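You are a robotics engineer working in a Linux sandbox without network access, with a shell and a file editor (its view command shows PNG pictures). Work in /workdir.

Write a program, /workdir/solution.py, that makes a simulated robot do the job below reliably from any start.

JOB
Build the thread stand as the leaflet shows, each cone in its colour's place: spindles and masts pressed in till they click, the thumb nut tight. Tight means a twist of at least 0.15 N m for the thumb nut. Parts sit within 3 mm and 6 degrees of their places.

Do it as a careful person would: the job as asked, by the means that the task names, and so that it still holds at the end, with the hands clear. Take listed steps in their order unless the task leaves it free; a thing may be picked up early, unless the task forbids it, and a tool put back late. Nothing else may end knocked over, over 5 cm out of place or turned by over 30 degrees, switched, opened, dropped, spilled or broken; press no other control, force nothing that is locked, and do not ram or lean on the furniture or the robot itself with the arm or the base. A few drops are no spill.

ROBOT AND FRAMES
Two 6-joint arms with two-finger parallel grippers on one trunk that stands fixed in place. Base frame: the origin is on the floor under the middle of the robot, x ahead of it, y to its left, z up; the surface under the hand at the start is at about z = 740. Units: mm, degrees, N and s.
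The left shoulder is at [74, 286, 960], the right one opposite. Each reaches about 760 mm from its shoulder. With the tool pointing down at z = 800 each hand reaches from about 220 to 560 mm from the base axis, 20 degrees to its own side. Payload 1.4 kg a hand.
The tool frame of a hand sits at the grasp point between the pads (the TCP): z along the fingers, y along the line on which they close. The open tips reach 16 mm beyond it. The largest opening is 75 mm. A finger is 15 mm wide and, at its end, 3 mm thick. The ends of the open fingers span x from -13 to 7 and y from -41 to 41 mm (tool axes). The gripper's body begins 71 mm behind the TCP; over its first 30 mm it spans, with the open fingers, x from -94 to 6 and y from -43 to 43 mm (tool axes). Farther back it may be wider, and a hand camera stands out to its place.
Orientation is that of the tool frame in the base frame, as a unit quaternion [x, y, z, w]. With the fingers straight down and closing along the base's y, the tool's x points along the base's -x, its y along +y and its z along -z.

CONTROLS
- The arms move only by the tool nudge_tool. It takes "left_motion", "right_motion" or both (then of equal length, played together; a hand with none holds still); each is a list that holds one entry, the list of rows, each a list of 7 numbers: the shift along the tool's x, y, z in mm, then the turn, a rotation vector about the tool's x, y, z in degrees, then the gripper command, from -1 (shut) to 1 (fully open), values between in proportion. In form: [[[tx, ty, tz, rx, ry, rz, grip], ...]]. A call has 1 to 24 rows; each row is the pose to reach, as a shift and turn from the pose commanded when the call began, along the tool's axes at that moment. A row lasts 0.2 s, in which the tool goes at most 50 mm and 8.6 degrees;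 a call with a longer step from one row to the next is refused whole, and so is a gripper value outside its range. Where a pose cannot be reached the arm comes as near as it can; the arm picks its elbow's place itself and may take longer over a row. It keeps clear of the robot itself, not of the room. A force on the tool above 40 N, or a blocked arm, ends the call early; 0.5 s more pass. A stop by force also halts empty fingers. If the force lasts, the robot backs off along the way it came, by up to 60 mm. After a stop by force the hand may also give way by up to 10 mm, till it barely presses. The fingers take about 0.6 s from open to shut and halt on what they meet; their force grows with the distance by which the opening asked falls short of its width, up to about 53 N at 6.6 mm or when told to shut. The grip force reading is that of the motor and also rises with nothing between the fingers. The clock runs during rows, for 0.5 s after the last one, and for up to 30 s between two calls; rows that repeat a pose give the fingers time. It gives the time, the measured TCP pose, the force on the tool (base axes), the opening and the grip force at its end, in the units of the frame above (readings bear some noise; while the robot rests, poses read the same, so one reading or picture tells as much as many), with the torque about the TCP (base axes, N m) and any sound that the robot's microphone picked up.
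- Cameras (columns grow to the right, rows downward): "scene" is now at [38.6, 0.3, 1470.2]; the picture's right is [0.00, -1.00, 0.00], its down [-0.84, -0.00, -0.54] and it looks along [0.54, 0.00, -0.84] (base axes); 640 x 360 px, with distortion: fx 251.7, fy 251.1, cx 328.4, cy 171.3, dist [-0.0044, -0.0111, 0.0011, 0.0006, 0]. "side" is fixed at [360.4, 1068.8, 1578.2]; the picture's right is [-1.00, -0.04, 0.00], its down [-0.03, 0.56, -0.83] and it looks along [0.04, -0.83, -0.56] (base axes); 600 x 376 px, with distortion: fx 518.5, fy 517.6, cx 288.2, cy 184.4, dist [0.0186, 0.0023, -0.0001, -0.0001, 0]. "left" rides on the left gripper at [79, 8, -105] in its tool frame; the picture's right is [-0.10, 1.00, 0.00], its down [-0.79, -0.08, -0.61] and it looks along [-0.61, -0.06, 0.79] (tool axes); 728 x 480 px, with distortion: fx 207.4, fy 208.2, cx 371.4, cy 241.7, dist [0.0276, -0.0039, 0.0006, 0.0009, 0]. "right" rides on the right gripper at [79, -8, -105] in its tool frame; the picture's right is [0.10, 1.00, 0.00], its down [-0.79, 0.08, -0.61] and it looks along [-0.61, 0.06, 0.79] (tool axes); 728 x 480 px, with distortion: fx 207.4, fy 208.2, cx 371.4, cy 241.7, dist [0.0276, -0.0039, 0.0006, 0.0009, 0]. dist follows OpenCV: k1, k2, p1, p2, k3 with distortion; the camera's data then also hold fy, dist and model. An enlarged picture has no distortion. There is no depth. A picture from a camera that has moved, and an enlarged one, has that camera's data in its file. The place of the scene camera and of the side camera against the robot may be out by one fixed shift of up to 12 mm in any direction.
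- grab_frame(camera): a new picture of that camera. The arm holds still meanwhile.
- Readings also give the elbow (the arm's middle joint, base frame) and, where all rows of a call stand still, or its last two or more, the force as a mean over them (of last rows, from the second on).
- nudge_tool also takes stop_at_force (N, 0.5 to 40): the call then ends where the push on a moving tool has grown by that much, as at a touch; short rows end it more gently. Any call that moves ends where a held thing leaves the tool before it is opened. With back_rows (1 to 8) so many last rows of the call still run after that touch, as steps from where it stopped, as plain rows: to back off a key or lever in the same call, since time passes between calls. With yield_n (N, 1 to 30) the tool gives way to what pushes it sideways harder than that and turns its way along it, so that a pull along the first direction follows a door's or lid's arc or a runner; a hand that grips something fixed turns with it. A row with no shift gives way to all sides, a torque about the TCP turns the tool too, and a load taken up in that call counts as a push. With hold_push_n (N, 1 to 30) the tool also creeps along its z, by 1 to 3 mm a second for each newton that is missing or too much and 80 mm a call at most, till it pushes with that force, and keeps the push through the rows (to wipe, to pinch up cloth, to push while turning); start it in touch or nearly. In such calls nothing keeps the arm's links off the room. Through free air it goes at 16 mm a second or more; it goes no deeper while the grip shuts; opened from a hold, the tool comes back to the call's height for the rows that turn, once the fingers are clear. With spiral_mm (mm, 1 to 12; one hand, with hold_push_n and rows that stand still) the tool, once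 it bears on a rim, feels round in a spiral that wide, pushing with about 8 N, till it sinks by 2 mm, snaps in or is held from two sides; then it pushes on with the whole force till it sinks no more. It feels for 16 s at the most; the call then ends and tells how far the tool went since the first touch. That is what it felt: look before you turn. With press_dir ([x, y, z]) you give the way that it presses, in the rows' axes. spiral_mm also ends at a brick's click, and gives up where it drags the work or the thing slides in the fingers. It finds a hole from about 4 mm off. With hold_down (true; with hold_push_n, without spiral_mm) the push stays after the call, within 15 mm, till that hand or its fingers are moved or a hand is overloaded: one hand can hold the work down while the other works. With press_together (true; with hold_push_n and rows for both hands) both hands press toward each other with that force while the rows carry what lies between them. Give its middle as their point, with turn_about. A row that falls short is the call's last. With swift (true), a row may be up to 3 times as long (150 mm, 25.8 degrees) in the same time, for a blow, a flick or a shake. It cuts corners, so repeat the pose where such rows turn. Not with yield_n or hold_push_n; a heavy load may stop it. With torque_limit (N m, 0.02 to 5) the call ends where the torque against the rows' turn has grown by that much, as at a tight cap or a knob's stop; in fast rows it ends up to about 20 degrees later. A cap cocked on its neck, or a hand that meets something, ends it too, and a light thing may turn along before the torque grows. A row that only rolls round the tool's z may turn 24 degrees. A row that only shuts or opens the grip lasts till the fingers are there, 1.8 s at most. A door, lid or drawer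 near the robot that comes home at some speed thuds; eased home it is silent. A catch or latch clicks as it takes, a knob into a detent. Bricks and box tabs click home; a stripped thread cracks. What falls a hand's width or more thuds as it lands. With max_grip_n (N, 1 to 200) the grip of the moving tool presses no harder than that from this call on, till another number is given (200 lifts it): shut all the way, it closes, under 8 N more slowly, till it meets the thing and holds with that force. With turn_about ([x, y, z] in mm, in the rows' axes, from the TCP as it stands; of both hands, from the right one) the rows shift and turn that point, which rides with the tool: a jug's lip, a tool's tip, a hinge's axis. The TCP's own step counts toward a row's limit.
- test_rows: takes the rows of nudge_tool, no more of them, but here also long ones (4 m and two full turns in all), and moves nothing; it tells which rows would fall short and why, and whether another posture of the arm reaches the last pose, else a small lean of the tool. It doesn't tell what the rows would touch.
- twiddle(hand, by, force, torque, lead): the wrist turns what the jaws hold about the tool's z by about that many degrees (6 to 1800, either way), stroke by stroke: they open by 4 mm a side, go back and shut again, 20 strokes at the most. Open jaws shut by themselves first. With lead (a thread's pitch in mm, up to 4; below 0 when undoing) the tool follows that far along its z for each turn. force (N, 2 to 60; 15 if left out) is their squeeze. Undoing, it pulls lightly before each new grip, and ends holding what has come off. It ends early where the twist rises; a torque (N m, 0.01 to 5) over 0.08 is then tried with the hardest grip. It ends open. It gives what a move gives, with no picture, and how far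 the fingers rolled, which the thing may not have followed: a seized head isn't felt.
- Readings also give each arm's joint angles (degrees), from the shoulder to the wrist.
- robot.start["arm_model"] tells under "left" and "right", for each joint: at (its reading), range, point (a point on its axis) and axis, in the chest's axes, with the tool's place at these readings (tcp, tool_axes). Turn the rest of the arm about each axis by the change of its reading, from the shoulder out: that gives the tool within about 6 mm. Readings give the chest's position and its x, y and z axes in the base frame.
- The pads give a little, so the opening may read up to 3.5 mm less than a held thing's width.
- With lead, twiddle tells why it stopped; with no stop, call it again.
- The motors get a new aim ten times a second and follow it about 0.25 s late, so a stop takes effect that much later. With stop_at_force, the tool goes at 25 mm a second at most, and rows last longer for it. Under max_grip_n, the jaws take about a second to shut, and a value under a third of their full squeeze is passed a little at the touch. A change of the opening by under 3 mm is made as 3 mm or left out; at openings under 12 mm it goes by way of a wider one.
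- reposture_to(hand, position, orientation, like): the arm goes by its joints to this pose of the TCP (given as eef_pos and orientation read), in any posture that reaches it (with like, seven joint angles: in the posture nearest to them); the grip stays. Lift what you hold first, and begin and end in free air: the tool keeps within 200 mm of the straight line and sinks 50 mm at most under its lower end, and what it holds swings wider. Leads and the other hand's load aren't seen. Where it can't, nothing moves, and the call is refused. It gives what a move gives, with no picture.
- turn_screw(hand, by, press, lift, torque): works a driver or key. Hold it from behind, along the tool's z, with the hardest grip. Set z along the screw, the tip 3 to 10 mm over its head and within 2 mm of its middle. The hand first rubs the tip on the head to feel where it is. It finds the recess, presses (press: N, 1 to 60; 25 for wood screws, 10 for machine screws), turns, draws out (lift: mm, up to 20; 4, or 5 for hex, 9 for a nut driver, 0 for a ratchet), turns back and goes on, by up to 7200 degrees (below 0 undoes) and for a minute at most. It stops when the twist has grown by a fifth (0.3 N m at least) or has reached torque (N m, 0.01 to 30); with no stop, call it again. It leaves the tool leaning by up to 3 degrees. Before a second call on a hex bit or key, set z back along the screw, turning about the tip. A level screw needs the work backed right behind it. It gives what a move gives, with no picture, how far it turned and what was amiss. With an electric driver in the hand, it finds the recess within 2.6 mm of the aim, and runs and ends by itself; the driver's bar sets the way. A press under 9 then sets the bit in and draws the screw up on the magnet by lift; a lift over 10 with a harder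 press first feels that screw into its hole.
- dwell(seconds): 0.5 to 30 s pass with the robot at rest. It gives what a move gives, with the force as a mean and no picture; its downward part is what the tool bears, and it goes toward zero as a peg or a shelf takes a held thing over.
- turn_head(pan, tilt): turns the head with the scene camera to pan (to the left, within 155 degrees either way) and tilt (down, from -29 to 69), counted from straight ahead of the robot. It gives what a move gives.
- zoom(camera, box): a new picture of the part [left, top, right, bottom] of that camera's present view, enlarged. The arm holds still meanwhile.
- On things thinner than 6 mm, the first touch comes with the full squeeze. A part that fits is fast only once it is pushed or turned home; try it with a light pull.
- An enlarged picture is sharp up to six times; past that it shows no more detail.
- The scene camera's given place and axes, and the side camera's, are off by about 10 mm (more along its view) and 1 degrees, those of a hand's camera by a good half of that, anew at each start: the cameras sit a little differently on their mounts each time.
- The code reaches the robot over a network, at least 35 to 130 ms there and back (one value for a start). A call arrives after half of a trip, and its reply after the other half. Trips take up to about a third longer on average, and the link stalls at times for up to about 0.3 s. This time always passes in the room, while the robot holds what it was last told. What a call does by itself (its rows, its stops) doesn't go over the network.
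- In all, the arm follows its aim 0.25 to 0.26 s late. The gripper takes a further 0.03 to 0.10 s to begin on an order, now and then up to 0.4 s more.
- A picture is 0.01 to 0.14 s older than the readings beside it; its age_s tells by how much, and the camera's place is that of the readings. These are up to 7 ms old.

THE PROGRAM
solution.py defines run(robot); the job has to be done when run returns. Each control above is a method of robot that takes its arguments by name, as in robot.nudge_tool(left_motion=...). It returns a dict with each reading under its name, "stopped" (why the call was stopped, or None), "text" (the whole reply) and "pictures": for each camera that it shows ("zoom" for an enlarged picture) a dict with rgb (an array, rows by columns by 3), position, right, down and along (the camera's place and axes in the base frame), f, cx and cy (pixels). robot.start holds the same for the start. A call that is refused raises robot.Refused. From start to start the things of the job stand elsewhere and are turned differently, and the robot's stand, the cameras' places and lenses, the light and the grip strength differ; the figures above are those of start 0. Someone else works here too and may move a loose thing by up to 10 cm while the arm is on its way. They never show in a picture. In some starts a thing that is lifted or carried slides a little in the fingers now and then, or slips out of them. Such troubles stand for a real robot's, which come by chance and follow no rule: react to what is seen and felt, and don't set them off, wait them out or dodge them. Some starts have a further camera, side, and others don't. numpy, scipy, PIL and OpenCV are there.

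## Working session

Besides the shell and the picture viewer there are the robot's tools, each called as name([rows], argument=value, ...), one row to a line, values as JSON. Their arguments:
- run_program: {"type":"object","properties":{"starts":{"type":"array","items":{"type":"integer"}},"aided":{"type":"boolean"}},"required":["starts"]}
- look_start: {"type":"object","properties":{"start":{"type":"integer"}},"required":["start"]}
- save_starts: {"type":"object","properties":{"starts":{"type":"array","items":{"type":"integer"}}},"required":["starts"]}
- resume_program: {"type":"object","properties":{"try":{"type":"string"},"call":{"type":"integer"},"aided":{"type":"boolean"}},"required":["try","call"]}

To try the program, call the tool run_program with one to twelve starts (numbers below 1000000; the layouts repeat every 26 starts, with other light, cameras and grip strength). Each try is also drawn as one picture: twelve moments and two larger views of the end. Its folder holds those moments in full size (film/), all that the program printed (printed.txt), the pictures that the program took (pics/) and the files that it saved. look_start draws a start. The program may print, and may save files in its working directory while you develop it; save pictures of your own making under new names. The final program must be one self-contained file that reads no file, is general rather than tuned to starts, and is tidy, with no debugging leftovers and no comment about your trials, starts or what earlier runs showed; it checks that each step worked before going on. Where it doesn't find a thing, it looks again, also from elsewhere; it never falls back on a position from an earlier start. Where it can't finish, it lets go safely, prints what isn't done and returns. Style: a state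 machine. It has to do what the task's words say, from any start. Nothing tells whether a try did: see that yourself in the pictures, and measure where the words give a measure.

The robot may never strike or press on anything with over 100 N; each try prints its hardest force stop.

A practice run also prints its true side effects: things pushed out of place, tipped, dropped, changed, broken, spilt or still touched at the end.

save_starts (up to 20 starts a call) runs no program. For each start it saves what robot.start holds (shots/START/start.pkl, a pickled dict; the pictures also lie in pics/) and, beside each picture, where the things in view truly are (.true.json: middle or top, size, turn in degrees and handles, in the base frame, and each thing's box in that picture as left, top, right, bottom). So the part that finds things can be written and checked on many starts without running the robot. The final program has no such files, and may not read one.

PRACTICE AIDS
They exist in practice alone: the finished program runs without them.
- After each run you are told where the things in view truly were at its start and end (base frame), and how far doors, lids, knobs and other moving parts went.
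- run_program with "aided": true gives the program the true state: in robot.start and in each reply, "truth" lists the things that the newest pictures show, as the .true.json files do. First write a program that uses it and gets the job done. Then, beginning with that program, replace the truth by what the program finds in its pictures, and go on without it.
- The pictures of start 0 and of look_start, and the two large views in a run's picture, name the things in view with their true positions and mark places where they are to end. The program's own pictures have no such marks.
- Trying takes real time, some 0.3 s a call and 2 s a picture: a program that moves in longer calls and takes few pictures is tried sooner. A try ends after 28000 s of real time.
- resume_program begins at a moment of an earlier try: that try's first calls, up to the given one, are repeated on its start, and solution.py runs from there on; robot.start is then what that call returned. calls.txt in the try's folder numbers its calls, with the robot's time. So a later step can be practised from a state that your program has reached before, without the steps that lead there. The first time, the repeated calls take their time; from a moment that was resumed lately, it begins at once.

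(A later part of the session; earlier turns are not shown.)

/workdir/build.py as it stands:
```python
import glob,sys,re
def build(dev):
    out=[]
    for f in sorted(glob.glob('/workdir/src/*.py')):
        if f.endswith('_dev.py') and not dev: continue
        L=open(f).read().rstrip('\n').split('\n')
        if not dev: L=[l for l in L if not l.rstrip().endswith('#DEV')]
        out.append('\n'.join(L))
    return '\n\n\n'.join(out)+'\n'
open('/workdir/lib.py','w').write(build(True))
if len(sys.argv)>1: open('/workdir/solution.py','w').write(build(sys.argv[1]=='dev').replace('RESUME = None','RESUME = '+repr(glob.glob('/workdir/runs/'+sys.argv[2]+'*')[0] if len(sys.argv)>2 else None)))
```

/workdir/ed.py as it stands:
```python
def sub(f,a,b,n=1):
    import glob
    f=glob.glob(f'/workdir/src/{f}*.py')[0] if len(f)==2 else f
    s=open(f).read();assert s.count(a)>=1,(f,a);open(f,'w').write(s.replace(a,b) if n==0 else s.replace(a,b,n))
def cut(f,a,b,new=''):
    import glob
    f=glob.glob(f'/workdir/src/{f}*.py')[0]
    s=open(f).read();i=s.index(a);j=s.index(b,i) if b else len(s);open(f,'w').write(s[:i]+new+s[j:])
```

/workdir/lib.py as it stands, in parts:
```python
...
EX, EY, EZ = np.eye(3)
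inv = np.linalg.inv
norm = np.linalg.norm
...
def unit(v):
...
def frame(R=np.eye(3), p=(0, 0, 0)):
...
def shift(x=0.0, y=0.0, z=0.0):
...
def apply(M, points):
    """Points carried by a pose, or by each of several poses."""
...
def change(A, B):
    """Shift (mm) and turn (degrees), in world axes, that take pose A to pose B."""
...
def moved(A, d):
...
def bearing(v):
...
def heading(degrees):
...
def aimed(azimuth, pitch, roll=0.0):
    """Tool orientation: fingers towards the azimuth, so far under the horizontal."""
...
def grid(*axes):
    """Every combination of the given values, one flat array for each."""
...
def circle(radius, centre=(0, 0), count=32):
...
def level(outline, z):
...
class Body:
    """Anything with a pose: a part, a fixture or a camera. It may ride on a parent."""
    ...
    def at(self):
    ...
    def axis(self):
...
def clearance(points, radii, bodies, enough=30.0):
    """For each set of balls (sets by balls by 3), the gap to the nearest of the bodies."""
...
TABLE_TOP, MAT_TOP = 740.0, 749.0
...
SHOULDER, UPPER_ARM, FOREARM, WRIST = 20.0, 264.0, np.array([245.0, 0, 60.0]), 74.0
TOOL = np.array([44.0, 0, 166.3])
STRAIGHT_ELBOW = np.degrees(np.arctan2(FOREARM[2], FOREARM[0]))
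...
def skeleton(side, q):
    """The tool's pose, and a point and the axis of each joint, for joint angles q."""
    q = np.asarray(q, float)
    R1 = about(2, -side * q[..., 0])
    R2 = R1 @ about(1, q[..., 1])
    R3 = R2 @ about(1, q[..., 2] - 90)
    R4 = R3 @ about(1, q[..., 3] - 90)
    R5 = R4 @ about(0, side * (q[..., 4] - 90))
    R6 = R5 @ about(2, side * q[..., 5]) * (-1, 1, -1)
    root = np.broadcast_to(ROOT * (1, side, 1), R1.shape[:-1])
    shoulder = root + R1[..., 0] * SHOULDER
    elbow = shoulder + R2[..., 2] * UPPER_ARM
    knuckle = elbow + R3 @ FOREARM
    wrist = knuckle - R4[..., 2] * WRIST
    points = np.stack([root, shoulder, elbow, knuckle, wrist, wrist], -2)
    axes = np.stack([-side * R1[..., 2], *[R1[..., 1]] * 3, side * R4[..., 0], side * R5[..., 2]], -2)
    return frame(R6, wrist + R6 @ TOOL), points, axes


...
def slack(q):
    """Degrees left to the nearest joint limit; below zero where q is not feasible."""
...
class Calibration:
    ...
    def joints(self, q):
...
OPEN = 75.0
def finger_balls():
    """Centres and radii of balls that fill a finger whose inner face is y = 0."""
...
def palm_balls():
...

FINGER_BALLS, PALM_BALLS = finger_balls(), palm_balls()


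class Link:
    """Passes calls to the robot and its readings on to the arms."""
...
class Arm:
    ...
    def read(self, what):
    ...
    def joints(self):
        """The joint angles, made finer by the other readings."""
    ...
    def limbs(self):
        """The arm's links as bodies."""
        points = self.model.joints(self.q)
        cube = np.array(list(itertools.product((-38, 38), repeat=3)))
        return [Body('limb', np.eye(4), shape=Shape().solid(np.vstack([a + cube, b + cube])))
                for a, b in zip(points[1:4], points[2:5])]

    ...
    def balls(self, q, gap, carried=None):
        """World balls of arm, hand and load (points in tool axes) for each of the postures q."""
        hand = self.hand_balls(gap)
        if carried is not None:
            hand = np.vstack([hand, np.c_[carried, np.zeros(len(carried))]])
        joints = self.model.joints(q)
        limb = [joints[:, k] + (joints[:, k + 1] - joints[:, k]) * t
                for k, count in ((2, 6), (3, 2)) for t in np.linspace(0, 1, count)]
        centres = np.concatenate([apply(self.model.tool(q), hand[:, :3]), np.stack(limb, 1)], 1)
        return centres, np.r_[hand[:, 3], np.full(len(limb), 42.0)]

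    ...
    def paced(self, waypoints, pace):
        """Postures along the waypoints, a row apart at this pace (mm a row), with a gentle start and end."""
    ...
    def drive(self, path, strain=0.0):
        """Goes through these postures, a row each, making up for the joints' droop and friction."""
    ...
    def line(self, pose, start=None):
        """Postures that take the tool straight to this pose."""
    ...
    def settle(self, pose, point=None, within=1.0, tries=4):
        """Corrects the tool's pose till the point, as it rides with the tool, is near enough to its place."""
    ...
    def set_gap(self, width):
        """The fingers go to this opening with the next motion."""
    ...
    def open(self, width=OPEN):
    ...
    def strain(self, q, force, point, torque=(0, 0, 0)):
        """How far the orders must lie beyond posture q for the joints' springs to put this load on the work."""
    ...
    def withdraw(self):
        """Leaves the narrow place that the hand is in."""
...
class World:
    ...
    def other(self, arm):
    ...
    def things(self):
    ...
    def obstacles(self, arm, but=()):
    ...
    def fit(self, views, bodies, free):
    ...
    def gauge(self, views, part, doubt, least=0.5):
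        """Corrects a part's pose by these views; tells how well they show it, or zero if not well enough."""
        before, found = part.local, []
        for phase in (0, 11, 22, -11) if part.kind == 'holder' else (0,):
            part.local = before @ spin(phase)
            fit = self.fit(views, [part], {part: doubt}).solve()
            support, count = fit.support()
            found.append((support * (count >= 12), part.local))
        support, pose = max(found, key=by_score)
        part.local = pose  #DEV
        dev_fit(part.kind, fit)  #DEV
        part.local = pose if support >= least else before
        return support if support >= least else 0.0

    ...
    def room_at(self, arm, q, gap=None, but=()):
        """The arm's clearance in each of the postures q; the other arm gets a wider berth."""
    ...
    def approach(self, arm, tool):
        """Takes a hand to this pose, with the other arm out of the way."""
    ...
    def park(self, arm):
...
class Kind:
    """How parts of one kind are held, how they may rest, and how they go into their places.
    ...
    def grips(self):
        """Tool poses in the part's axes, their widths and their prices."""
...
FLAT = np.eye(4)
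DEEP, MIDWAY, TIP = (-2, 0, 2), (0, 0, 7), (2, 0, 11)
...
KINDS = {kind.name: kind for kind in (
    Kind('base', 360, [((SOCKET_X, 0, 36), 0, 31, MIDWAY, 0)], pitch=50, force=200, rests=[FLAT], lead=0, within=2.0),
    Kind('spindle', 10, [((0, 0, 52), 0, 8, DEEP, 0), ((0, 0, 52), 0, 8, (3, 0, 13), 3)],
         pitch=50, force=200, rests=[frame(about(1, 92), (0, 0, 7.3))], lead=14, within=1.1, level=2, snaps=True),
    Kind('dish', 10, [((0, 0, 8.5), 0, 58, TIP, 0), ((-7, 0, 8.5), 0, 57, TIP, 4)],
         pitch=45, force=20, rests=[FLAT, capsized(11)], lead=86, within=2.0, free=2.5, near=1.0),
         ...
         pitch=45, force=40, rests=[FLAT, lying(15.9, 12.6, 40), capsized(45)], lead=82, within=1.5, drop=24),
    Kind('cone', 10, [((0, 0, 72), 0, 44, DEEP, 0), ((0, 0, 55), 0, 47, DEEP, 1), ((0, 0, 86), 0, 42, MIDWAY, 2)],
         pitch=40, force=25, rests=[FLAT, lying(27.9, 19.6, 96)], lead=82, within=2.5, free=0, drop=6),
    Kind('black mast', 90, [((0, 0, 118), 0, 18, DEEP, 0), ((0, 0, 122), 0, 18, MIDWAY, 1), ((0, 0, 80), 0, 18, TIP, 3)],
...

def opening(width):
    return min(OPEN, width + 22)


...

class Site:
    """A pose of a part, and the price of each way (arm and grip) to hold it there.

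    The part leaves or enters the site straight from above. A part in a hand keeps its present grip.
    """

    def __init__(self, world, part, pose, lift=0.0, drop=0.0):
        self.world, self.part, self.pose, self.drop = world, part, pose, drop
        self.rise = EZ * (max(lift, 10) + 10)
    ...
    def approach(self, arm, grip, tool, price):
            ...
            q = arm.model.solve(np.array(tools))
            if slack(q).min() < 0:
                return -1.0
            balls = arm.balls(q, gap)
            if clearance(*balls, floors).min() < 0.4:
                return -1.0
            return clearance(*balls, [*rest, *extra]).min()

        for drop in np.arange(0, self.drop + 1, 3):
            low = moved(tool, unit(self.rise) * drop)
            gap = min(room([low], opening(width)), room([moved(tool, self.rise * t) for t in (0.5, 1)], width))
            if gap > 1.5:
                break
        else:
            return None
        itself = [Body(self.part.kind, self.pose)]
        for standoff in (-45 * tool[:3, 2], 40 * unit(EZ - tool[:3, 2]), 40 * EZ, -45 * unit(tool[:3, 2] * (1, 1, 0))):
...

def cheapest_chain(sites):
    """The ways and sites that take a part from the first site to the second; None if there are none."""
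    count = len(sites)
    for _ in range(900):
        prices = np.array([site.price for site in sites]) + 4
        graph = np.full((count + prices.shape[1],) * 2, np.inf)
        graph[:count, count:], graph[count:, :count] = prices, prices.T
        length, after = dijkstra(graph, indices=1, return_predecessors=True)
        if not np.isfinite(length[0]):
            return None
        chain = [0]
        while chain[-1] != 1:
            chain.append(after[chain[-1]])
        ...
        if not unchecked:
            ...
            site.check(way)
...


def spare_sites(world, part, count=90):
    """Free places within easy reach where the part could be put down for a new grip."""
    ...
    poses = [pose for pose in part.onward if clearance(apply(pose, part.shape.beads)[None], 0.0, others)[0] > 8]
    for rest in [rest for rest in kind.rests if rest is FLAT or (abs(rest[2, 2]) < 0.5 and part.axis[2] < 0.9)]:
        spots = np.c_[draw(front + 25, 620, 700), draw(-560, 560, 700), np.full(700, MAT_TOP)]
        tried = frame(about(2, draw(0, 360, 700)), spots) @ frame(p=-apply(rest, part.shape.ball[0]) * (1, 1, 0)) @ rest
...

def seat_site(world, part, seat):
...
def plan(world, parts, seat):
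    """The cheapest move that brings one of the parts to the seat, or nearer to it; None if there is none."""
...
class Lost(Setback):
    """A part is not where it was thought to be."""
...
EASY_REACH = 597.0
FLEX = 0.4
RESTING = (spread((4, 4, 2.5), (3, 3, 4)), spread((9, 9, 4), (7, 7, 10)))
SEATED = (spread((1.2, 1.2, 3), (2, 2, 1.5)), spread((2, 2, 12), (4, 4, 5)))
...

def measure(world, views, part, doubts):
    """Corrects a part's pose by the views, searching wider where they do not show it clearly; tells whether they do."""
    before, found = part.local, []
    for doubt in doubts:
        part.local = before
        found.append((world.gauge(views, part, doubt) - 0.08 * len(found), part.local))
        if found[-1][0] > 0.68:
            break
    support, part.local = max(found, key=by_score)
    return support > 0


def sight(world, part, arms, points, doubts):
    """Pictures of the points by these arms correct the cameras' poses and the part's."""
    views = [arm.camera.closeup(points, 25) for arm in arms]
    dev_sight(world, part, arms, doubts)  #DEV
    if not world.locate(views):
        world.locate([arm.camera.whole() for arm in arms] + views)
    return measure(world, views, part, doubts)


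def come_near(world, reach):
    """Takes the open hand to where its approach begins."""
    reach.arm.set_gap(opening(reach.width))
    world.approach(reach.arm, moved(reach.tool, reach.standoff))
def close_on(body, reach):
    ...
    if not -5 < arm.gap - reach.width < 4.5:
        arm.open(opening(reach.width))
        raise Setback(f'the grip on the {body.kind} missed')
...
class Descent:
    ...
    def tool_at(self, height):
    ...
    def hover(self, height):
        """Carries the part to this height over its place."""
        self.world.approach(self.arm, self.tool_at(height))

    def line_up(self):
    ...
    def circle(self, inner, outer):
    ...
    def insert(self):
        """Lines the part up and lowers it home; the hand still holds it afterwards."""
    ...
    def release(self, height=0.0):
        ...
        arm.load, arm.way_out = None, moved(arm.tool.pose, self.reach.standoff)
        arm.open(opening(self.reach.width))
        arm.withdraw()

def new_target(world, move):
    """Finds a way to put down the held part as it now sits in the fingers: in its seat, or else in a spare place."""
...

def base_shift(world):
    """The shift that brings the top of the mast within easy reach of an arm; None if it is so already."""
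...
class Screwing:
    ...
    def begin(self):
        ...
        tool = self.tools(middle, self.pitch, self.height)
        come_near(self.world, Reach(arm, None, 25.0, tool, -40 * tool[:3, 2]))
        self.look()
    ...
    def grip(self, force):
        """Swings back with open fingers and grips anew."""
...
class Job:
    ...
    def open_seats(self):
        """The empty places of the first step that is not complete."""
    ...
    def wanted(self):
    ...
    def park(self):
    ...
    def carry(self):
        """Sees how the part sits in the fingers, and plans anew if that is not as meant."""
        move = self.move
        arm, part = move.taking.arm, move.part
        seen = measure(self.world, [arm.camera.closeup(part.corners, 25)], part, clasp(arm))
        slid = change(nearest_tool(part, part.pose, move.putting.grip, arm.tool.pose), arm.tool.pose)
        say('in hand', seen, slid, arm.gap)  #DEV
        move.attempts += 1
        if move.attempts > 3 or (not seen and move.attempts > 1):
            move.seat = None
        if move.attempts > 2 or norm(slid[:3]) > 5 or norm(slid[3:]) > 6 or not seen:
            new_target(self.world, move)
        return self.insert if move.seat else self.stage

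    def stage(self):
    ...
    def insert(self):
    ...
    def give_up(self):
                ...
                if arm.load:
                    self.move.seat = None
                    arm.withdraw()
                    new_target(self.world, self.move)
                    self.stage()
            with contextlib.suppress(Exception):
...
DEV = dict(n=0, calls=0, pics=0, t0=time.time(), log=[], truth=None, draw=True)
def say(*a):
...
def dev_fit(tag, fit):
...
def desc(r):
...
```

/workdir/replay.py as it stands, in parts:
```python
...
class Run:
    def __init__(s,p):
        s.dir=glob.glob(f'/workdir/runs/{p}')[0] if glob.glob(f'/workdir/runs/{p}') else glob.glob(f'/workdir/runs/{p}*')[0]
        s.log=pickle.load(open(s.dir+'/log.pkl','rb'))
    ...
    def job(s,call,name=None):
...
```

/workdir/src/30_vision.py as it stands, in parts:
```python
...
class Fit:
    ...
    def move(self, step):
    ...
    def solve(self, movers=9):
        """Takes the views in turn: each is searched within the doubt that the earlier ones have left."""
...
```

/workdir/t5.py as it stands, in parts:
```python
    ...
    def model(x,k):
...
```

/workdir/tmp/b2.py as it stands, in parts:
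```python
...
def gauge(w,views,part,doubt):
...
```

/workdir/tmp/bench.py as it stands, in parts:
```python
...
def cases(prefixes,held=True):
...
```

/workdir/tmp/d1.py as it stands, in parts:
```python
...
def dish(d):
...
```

```bash
cd /workdir; cat > tmp/p1.py <<'E'
import sys;sys.path.insert(0,'/workdir')
from ed import *
# wrist motor
sub('40',"points = np.stack([root, shoulder, elbow, knuckle, wrist, wrist], -2)","points = np.stack([root, shoulder, elbow, knuckle, wrist + R4[..., 0] * WRIST_MOTOR, wrist], -2)")
sub('40',"TOOL = np.array([44.0, 0, 166.3])","WRIST_MOTOR, TOOL = 70.0, np.array([44.0, 0, 166.3])")
sub('45',"for a, b in zip(points[1:4], points[2:5])]","for a, b in zip(points[[1, 2, 3, 4]], points[[2, 3, 5, 5]])]")
sub('45',"""        limb = [joints[:, k] + (joints[:, k + 1] - joints[:, k]) * t
                for k, count in ((2, 6), (3, 2)) for t in np.linspace(0, 1, count)]
        centres = np.concatenate([apply(self.model.tool(q), hand[:, :3]), np.stack(limb, 1)], 1)
        return centres, np.r_[hand[:, 3], np.full(len(limb), 42.0)]""",
"""        limbs = [joints[:, a] + (joints[:, b] - joints[:, a]) * t for a, b, t, _ in LIMB_BALLS]
        centres = np.concatenate([apply(self.model.tool(q), hand[:, :3]), np.stack(limbs, 1)], 1)
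        return centres, np.r_[hand[:, 3], [radius for *_, radius in LIMB_BALLS]]""")
sub('45',"FINGER_BALLS, PALM_BALLS = finger_balls(), palm_balls()\n","""FINGER_BALLS, PALM_BALLS = finger_balls(), palm_balls()
# Balls on the arm: between which two joints, how far along, and the radius.
LIMB_BALLS = [(2, 3, t, 42) for t in np.linspace(0, 1, 6)] + [(5, 4, 0, 42), (5, 4, 0.65, 35), (5, 4, 1, 36), (3, 4, 0.5, 34)]
""")
# narrow opening
cut('55',"def opening(width):","class Site:",'''def opening(width, play=22):
    return min(OPEN, width + play)


class Reach:
    """One checked way to hold a part at a site: by which arm and grip, how wide open, and from where the hand comes."""

    def __init__(self, arm, grip, width, gap, tool, standoff, drop=0.0, price=0.0):
        self.arm, self.grip, self.width, self.gap, self.tool = arm, grip, width, gap, tool
        self.standoff, self.drop, self.price = standoff, drop, price


''')
cut('55',"        for drop in np.arange(0, self.drop + 1, 3):","def cheapest_chain",'''        way_up = room([moved(tool, self.rise * t) for t in (0.5, 1)], width)
        for play, drop in itertools.product((22, 12), np.arange(0, self.drop + 1, 3)) if way_up > 1.5 else ():
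            low, gap = moved(tool, unit(self.rise) * drop), opening(width, play)
            around = room([low], gap)
            if around > 1.5:
                break
        else:
            return None
        itself = [Body(self.part.kind, self.pose)]
        for standoff in (-45 * tool[:3, 2], 40 * unit(EZ - tool[:3, 2]), 40 * EZ, -45 * unit(tool[:3, 2] * (1, 1, 0))):
            way_in = room([moved(low, standoff * t) for t in (0.25, 0.5, 0.75, 1)], gap, itself)
            if way_in > 1.5:
                hand = arm.balls(arm.model.solve(np.array([low, moved(low, standoff / 2)])), gap)
                brush = np.clip(4 - clearance(*hand, self.world.clutter).min(), 0, 12)
                price += 6 / min(way_up, around, way_in) + drop / 8 + brush + (22 - play) / 4
                return Reach(arm, self.grips[grip], width, gap, tool, standoff, drop, price)
        return None


''')
sub('55',"""    Kind('cone', 10, [((0, 0, 72), 0, 44, DEEP, 0), ((0, 0, 55), 0, 47, DEEP, 1), ((0, 0, 86), 0, 42, MIDWAY, 2)],
""","""    Kind('cone', 10, [((0, 0, 72), 0, 44, DEEP, 0), ((0, 0, 55), 0, 47, DEEP, 1), ((0, 0, 86), 0, 42, MIDWAY, 2),
                      ((0, 0, 60), 0, 46, TIP, 4), ((0, 0, 20), 0, 53, (1, 0, 9), 6)],
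""")
sub('60',"reach.arm.set_gap(opening(reach.width))","reach.arm.set_gap(reach.gap)")
sub('60',"arm.open(opening(reach.width))","arm.open(reach.gap)",0)
sub('60',"arm.open(opening(self.reach.width))","arm.open(self.reach.gap)")
sub('65',"Reach(arm, None, 25.0, tool,","Reach(arm, None, 25.0, opening(25.0), tool,")
# measure
cut('60',"def measure(","def sight(",'''def measure(world, views, part, doubts):
    """Corrects a part's pose by the views and tells whether they show it.

    It is sought close to where it is expected, then more widely, and a held part also lower down, where it may have slid.
    """
    close, wide = doubts
    slides = (10, 20) if any(arm.load is part for arm in world.arms) else ()
    before, found = part.local, []
    for slide, stages in [(0, [close]), (0, [wide, close])] + [(slide, [close]) for slide in slides]:
        part.local = before
        part.pose = moved(part.pose, -EZ * slide)
        for doubt in stages:
            world.gauge(views, part, doubt, 0.0)
        support, count = world.fit(views, [part], {part: close}).support()
        found.append((count * (support - (0.41 if found else 0.35)), support * (count >= 12), part.local))
    _, support, pose = max(found, key=by_score)
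    say('measured', part.kind, [round(f[1], 2) for f in found], int(np.argmax([f[0] for f in found])))  #DEV
    part.local = pose  #DEV
    dev_fit(part.kind, world.fit(views, [part], {part: close}))  #DEV
    part.local = pose if support >= 0.5 else before
    return support >= 0.5


''')
sub('50',"""        part.local = pose  #DEV
        dev_fit(part.kind, fit)  #DEV
""","")
sub('60','''        """Carries the part to this height over its place."""
        self.world.approach(self.arm, self.tool_at(height))
''','''        """Carries the part to this height over its place; where there is room, it comes from above."""
        world, arm = self.world, self.arm
        above = self.tool_at(height + 15)
        q = arm.model.solve(above)
        if norm(change(arm.tool.pose, above)[:2]) > 10 and slack(q) > 3 and world.room_at(arm, q)[0] > 5:
            world.approach(arm, above)
        world.approach(arm, self.tool_at(height))
''')
cut('60',"def new_target(","def base_shift(",'''def new_target(world, move, start_afresh):
    """Finds a way to put down the held part as it now sits in the fingers: in its seat, or in a spare place."""
    seated = move.seat and seat_site(world, move.part, move.seat).best()
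    if start_afresh or not seated:
        for site in sorted(spare_sites(world, move.part), key=lambda site: site.price.min()):
            if site.best():
                move.target, move.putting, move.seat = site, site.best(), None
                return
    move.putting = seated or move.putting


def rake(world, dish):
    """Draws a dish nearer that lies too far off for a grip, with the shut fingers in it."""
    arm = min(world.arms, key=lambda arm: norm(arm.root - dish.at))
    outward = bearing(dish.at - arm.root)
    world.park(world.other(arm))
    ways = heading(outward + 180 + np.arange(-60, 61, 15))[:, None] * np.arange(4, 52, 2)[:, None]
    rim = dish.at + level(circle(29), 5)
    others = [b for b in world.things() if b is not dish and (b is not world.mat or dish.at[2] < MAT_TOP - 4)]
    free = np.cumprod([clearance(rim + line[:, None], 0.0, others) > 1 for line in ways], axis=1)
    gain = free * (norm((dish.at - arm.root)[:2]) - norm((dish.at + ways - arm.root)[..., :2], axis=2))
    way = ways.reshape(-1, 3)[gain.argmax()]
    azimuth, pitch, roll, inset = grid(outward + np.array([-8, 0, 8]), range(25, 46, 5), range(-90, 91, 15), (12, 17, 22))
    R = aimed(azimuth, pitch, roll)
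    tips = np.array([(x, y, 15.6) for x in (-5, 6.3) for y in (-2.2, 2.2)]) @ R.transpose(0, 2, 1)
    lowest = tips[np.arange(len(R)), tips[..., 2].argmin(1)]
    tools = frame(R, dish.at + np.outer(inset, unit(way)) + EZ * 5 - lowest)
    pull = way + unit(way) * 6
    q = arm.model.solve(np.stack([tools, moved(tools, EZ * 30), moved(tools, pull)]))
    room = slack(q).min(0)
    price = 20 / (np.maximum(room, 0) + 3) + (roll / 90) ** 2 + ((inset - 14) / 6) ** 2 + (45 - pitch) / 15
    free = (k for k in np.argsort(price) if room[k] > 0 and world.room_at(arm, q[:, k], 0, but=[dish]).min() > 2)
    best = next(free, None)
    if best is None or gain.max() < 4:
        raise Lost(dish, 'is out of reach')
    arm.set_gap(OPEN)
    world.approach(arm, moved(tools[best], EZ * 30))
    planned = dish.at
    if not sight(world, dish, [arm], dish.corners, RESTING):
        raise Lost(dish)
    tool = moved(tools[best], dish.at - planned)
    say('rake', way, azimuth[best], pitch[best], roll[best], inset[best], room[best], dish.at - planned)  #DEV
    arm.open(0.0)
    arm.settle(moved(tool, EZ * 12), within=2.0, tries=3)
    arm.way_out = moved(tool, pull / 2 + EZ * 30)
    for goal in (tool, moved(tool, pull)):
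        path = arm.paced(np.vstack([arm.q, arm.line(goal)]), 4.0)
        arm.drive(path, arm.strain(path[-1], -EZ * 2.0, dish.at))
        say('raked', change(goal, arm.tool.pose), arm.read('ft_force'))  #DEV
    dish.pose = moved(dish.pose, way)
    arm.way_out = moved(arm.tool.pose, EZ * 35 - unit(way) * 4)
    arm.withdraw()


''')
sub('55',"""    for rest in [rest for rest in kind.rests if rest is FLAT or (abs(rest[2, 2]) < 0.5 and part.axis[2] < 0.9)]:
""","""    may_lie = part.axis[2] < 0.9 or kind.snaps
    for rest in [rest for rest in kind.rests if rest is FLAT or (may_lie and abs(rest[2, 2]) < 0.5)]:
""")
sub('70',"""        if move.attempts > 3 or (not seen and move.attempts > 1):
            move.seat = None
        if move.attempts > 2 or norm(slid[:3]) > 5 or norm(slid[3:]) > 6 or not seen:
            new_target(self.world, move)
""","""        if move.attempts > 2 or norm(slid[:3]) > 5 or norm(slid[3:]) > 6 or not seen:
            patience = 8 if KINDS[part.kind].snaps else 3 if seen else 1
            new_target(self.world, move, start_afresh=move.attempts > patience)
""")
sub('70',"""                    self.move.seat = None
                    arm.withdraw()
                    new_target(self.world, self.move)
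""","""                    move = self.move
                    move.target, move.putting, move.seat = move.source, move.taking, None
                    arm.withdraw()
                    new_target(self.world, move, start_afresh=True)
""")
E
python3 tmp/p1.py && python3 build.py && cat > tmp/f5.py <<'E'
import sys;sys.path.insert(0,'/workdir')
from replay import *
import time
r=Run('029_start66');j=r.job(342,'choose');w=j.world
print([ (p.name,p.at.round()) for p in j.wanted()]);t=time.time()
m=plan(w,j.wanted(),j.open_seats()[0]);print(m and (desc(m.taking),m.taking.gap,inv(m.taking.grip)[:3,3],m.taking.grip[:3,3],m.target.pose[:3,3],desc(m.putting),m.price,len(m.onward)),time.time()-t)
r=Run('029_start63');j=r.job(185,'choose');w=j.world
lib.say=print
class Stop(Exception):pass
def ap(*a): raise Stop
World.approach=ap;World.park=lambda *a:None
try: rake(w,j.wanted()[0])
except Stop:
    f=sys.exc_info()[2].tb_next.tb_frame.f_locals;b=f['best'];print(f['way'],f['pitch'][b],f['roll'][b],f['inset'][b],f['room'][b])
    d=j.wanted()[0];d.pose=moved(d.pose,f['way']);m=plan(w,[d],j.open_seats()[0]);print(m and (desc(m.taking),desc(m.putting)))
E
python3 tmp/f5.py
```

```text
[('yellow cone', array([734., 337., 768.]))]
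('l p36 az-8 d0 $6.9', 75.0, array([11.75,  0.  , -7.87]), array([-5.68,  0.  , 12.95]), array([411.9 , -27.84, 776.8 ]), 'l p37 az-74 d0 $6.5', np.float64(32.94135046432643), 0) 3.6073901653289795Traceback (most recent call last):
  File "/workdir/tmp/f5.py", line 12, in <module>
    try: rake(w,j.wanted()[0])
         ~~~~^^^^^^^^^^^^^^^^^
  File "/workdir/lib.py", line 2290, in rake
    raise Lost(dish, 'is out of reach')
lib.Lost: the dish is out of reach
```

```bash
cd /workdir; cat >> tmp/f5.py <<'E'
except Lost:
    f=sys.exc_info()[2].tb_next.tb_frame.f_locals;print(f['way'],f['gain'].max(),f['best'],f['free'] is None)
    arm=f['arm'];q=f['q'];d=f['dish']
    for k in np.argsort(f['price'])[:400:25]:
        if f['room'][k]>0:
            b=arm.balls(q[:,k],0)
            print(f['azimuth'][k].round(),f['pitch'][k],f['roll'][k],f['inset'][k],f['room'][k].round(),[(t.kind,clearance(*b,[t]).round()) for t in w.obstacles(arm,[d]) if clearance(*b,[t]).min()<3])
E
sed -i '4,6d' tmp/f5.py; python3 tmp/f5.py
```

```text
[-20.09  45.78   0.  ] 23.58860109894806 None False
-14.0 40.0 30.0 12.0 26.0 [('cone', array([  0.,   2., -33.])), ('cone', array([30., 30., -9.]))]
-14.0 35.0 15.0 12.0 34.0 [('table', array([-4., 26., -4.])), ('mat', array([-13.,  17., -13.])), ('cone', array([ 13.,  15., -16.])), ('cone', array([ 30.,  30., -12.]))]
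-6.0 35.0 -30.0 12.0 35.0 [('table', array([-1., 29., -1.])), ('mat', array([-10.,  20., -10.])), ('cone', array([ 30.,  30., -11.])), ('cone', array([ 11.,  19., -19.]))]
2.0 35.0 15.0 17.0 34.0 [('table', array([-4., 26., -4.])), ('mat', array([-13.,  17., -13.])), ('cone', array([30., 30.,  3.]))]
-6.0 30.0 0.0 12.0 39.0 [('table', array([-22.,   8., -22.])), ('mat', array([-16.,  -1., -16.])), ('cone', array([30., 30., -1.])), ('cone', array([30., 30., -9.]))]
2.0 40.0 60.0 17.0 28.0 [('cone', array([  8.,  10., -35.]))]
2.0 30.0 15.0 17.0 39.0 [('table', array([-18.,  12., -18.])), ('mat', array([-20.,   3., -20.]))]
2.0 30.0 30.0 17.0 39.0 [('table', array([-8., 22., -8.])), ('mat', array([-17.,  13., -17.])), ('cone', array([30., 30., -4.]))]
2.0 25.0 15.0 12.0 39.0 [('table', array([-31.,  -1., -31.])), ('mat', array([ -7., -10.,  -7.]))]
2.0 40.0 90.0 12.0 31.0 [('cone', array([19., 22., -7.])), ('cone', array([ 1.,  6., 26.]))]
-14.0 25.0 30.0 17.0 40.0 [('table', array([-21.,   9., -21.])), ('mat', array([-17.,  -0., -16.])), ('cone', array([ -0.,  -7., -14.])), ('cone', array([30., 30., -5.]))]
-6.0 45.0 30.0 17.0 8.0 [('cone', array([ 13.,  16., -25.])), ('cone', array([30., 30., -6.]))]
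-14.0 25.0 -60.0 12.0 36.0 [('table', array([-1., 29., -1.])), ('mat', array([-10.,  20., -10.])), ('cone', array([-13., -11., -42.])), ('cone', array([-23., -21., -27.]))]
2.0 35.0 -90.0 17.0 24.0 [('cone', array([ 11.,  13., -29.])), ('cone', array([-13., -10., -25.]))]
2.0 30.0 90.0 17.0 31.0 [('mat', array([ 3., 30.,  3.])), ('cone', array([ 10.,  12., -26.]))]
-14.0 35.0 15.0 22.0 37.0 [('table', array([-4., 26., -4.])), ('mat', array([-13.,  17., -13.])), ('cone', array([  5.,   6., -16.])), ('cone', array([ 22.,  23., -16.]))]
```

```bash
cd /workdir; cat > tmp/p2.py <<'E'
import sys;sys.path.insert(0,'/workdir')
from ed import *
cut('60',"def rake(","def base_shift(",'''def rakes(world, arm, dish):
    """Free ways on which the arm can draw the dish nearer, the best first, each with the tool's pose at its start."""
    outward, distance = bearing(dish.at - arm.root), norm((dish.at - arm.root)[:2])
    others = [b for b in world.things() if b is not dish and (b is not world.mat or dish.at[2] < MAT_TOP - 4)]
    ways = heading(outward + 180 + np.arange(-60, 61, 15))[:, None] * np.arange(4, 52, 2)[:, None]
    free = np.cumprod([clearance(dish.at + level(circle(29), 5) + line[:, None], 0.0, others) > 1 for line in ways], axis=1)
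    gain = free * (distance - norm((dish.at + ways - arm.root)[..., :2], axis=2) - 0.3 * norm(ways, axis=2))
    azimuth, pitch, roll, inset = grid(outward + np.array([-8, 0, 8]), range(25, 46, 5), range(-90, 91, 15), (12, 17, 22))
    R = aimed(azimuth, pitch, roll)
    tips = np.array([(x, y, 15.6) for x in (-5, 6.3) for y in (-2.2, 2.2)]) @ R.transpose(0, 2, 1)
    lowest = tips[np.arange(len(R)), tips[..., 2].argmin(1)]
    for line in [k for k in np.argsort(-gain.max(1)) if gain[k].max() > 2]:
        way = ways[line, gain[line].argmax()]
        tools = frame(R, dish.at + np.outer(inset, unit(way)) + EZ * 5 - lowest)
        stroke = way + unit(way) * RAKE_PLAY
        q = arm.model.solve(np.stack([moved(tools, d) for d in (EZ * 30, EZ * 0, stroke / 2, stroke)]))
        room = slack(q).min(0)
        price = 20 / (np.maximum(room, 0) + 3) + (roll / 90) ** 2 + ((inset - 14) / 6) ** 2 + (45 - pitch) / 15
        for k in np.argsort(price):
            if room[k] > 0 and world.room_at(arm, q[:, k], 0, but=[dish]).min() > 2:
                yield way, tools[k]


def rake(world, dish):
    """Draws a dish nearer that lies too far off for a grip, with the shut fingers in it."""
    arm = min(world.arms, key=lambda arm: norm(arm.root - dish.at))
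    world.park(world.other(arm))
    way, tool = next(rakes(world, arm, dish), (None, None))
    if way is None:
        raise Lost(dish, 'is out of reach')
    arm.set_gap(40)
    world.approach(arm, moved(tool, EZ * 30))
    planned, stroke = dish.at, way + unit(way) * RAKE_PLAY
    if not sight(world, dish, [arm], dish.corners, RESTING):
        raise Lost(dish)
    tool = moved(tool, dish.at - planned)
    say('rake', way, tool[:3, :3].ravel(), dish.at - planned)  #DEV
    arm.open(0.0)
    arm.settle(moved(tool, EZ * 12), within=2.0, tries=3)
    arm.way_out = moved(tool, stroke / 2 + EZ * 30)
    for goal in (tool, moved(tool, stroke)):
        path = arm.paced(np.vstack([arm.q, arm.line(goal)]), 4.0)
        arm.drive(path, arm.strain(path[-1], -EZ * 2.0, dish.at))
        say('raked', change(goal, arm.tool.pose), arm.read('ft_force'))  #DEV
    dish.pose = moved(dish.pose, way)
    arm.way_out = moved(arm.tool.pose, EZ * 35 - unit(way) * 4)
    arm.withdraw()


''')
sub('60',"FLEX = 0.4\n","FLEX, RAKE_PLAY = 0.4, 6.0\n")
E
python3 tmp/p2.py && python3 build.py && cat > tmp/f5.py <<'E'
import sys;sys.path.insert(0,'/workdir')
from replay import *
import time
r=Run('029_start63');j=r.job(185,'choose');w=j.world;d=j.wanted()[0];home=d.at
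for at in (home,(778,240,740),(749,260,740),(787,347,740),(753,338,740),(735,200,740),(725,150,740)):
    d.pose=shift(*at);w.parts=[p for p in w.parts if p is d or norm(p.at-d.at)>80]
    for k in range(3):
        t=time.time();m=plan(w,[d],j.open_seats()[0])
        if m: print(at,'plan',desc(m.taking),desc(m.putting));break
        way,tool=next(rakes(w,w.arms[0],d),(None,None))
        if way is None: print(at,'NONE',time.time()-t);break
        print(at,way,np.degrees(np.arcsin(-tool[2,2])),tool[2,1],time.time()-t);d.pose=moved(d.pose,way)
E
python3 tmp/f5.py; grep -E "^\[(17[6-9]|18[0-9])\]" runs/027_start65/say.txt | cut -c1-150
```

```text
[741.05 223.55 740.01] [-19.88   2.2    0.  ] 40.00000000000001 -0.38302222155948895 0.0518336296081543
[741.05 223.55 740.01] plan l p45 az-10 d0 $3.2 l p45 az-20 d0 $4.1
(778, 240, 740) [-49.83   4.09   0.  ] 29.999999999999986 0.75 0.3078951835632324
(778, 240, 740) plan l p45 az-10 d0 $3.3 l p45 az-20 d0 $4.1
(749, 260, 740) [-28.49   9.39   0.  ] 40.00000000000001 0.38302222155948895 0.14272093772888184
(749, 260, 740) plan l p45 az20 d0 $3.4 l p45 az-20 d0 $4.1
(787, 347, 740) NONE 6.468029499053955
(753, 338, 740) [-31.8 -20.8   0. ] 45.0 0.7071067811865476 3.7978579998016357
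(753, 338, 740) plan l p45 az20 d0 $3.3 l p45 az-20 d0 $4.1
(735, 200, 740) plan l p45 az-10 d0 $6.3 l p45 az-20 d0 $4.1
(725, 150, 740) plan l p45 az-10 d0 $5.5 l p45 az-20 d0 $4.1
[176] glance hol0.59/101
[176] STATE make_room tries 1 t 305.9
[178] fit45 locate sup 0.00/0 lens[0.0 0.0 0.0 0.0 0.0 0.0] base[0.0 0.0 0.0 0.0 0.0 0.0]
[179] fit46 locate sup 0.95/29 lens[-2.5 0.8 -2.8 0.0 0.4 0.2] base[0.0 0.0 0.0 0.0 0.0 0.0]
[179] fit47 dish sup 0.75/413 dish[2.2 -2.0 -0.3 -0.1 -0.2 -0.4]
[179] rake -12.034530162414573 35.0 30.0 12.0 20.429705472966457 [ 2.23 -2.01 -0.27]
[182] raked [-1.4   0.3  -2.11 -0.05  0.17  0.09] [-0.1 -0.2  1.7]
[184] raked [ 0.31 -0.19 -2.43 -0.12  0.11  0.09] [2.9 0.6 2. ]
[185] STATE survey tries 1 t 330.5
```

```bash
cd /workdir
python3 build.py dev; python3 -c "import solution"
```

```text
(no output)
```

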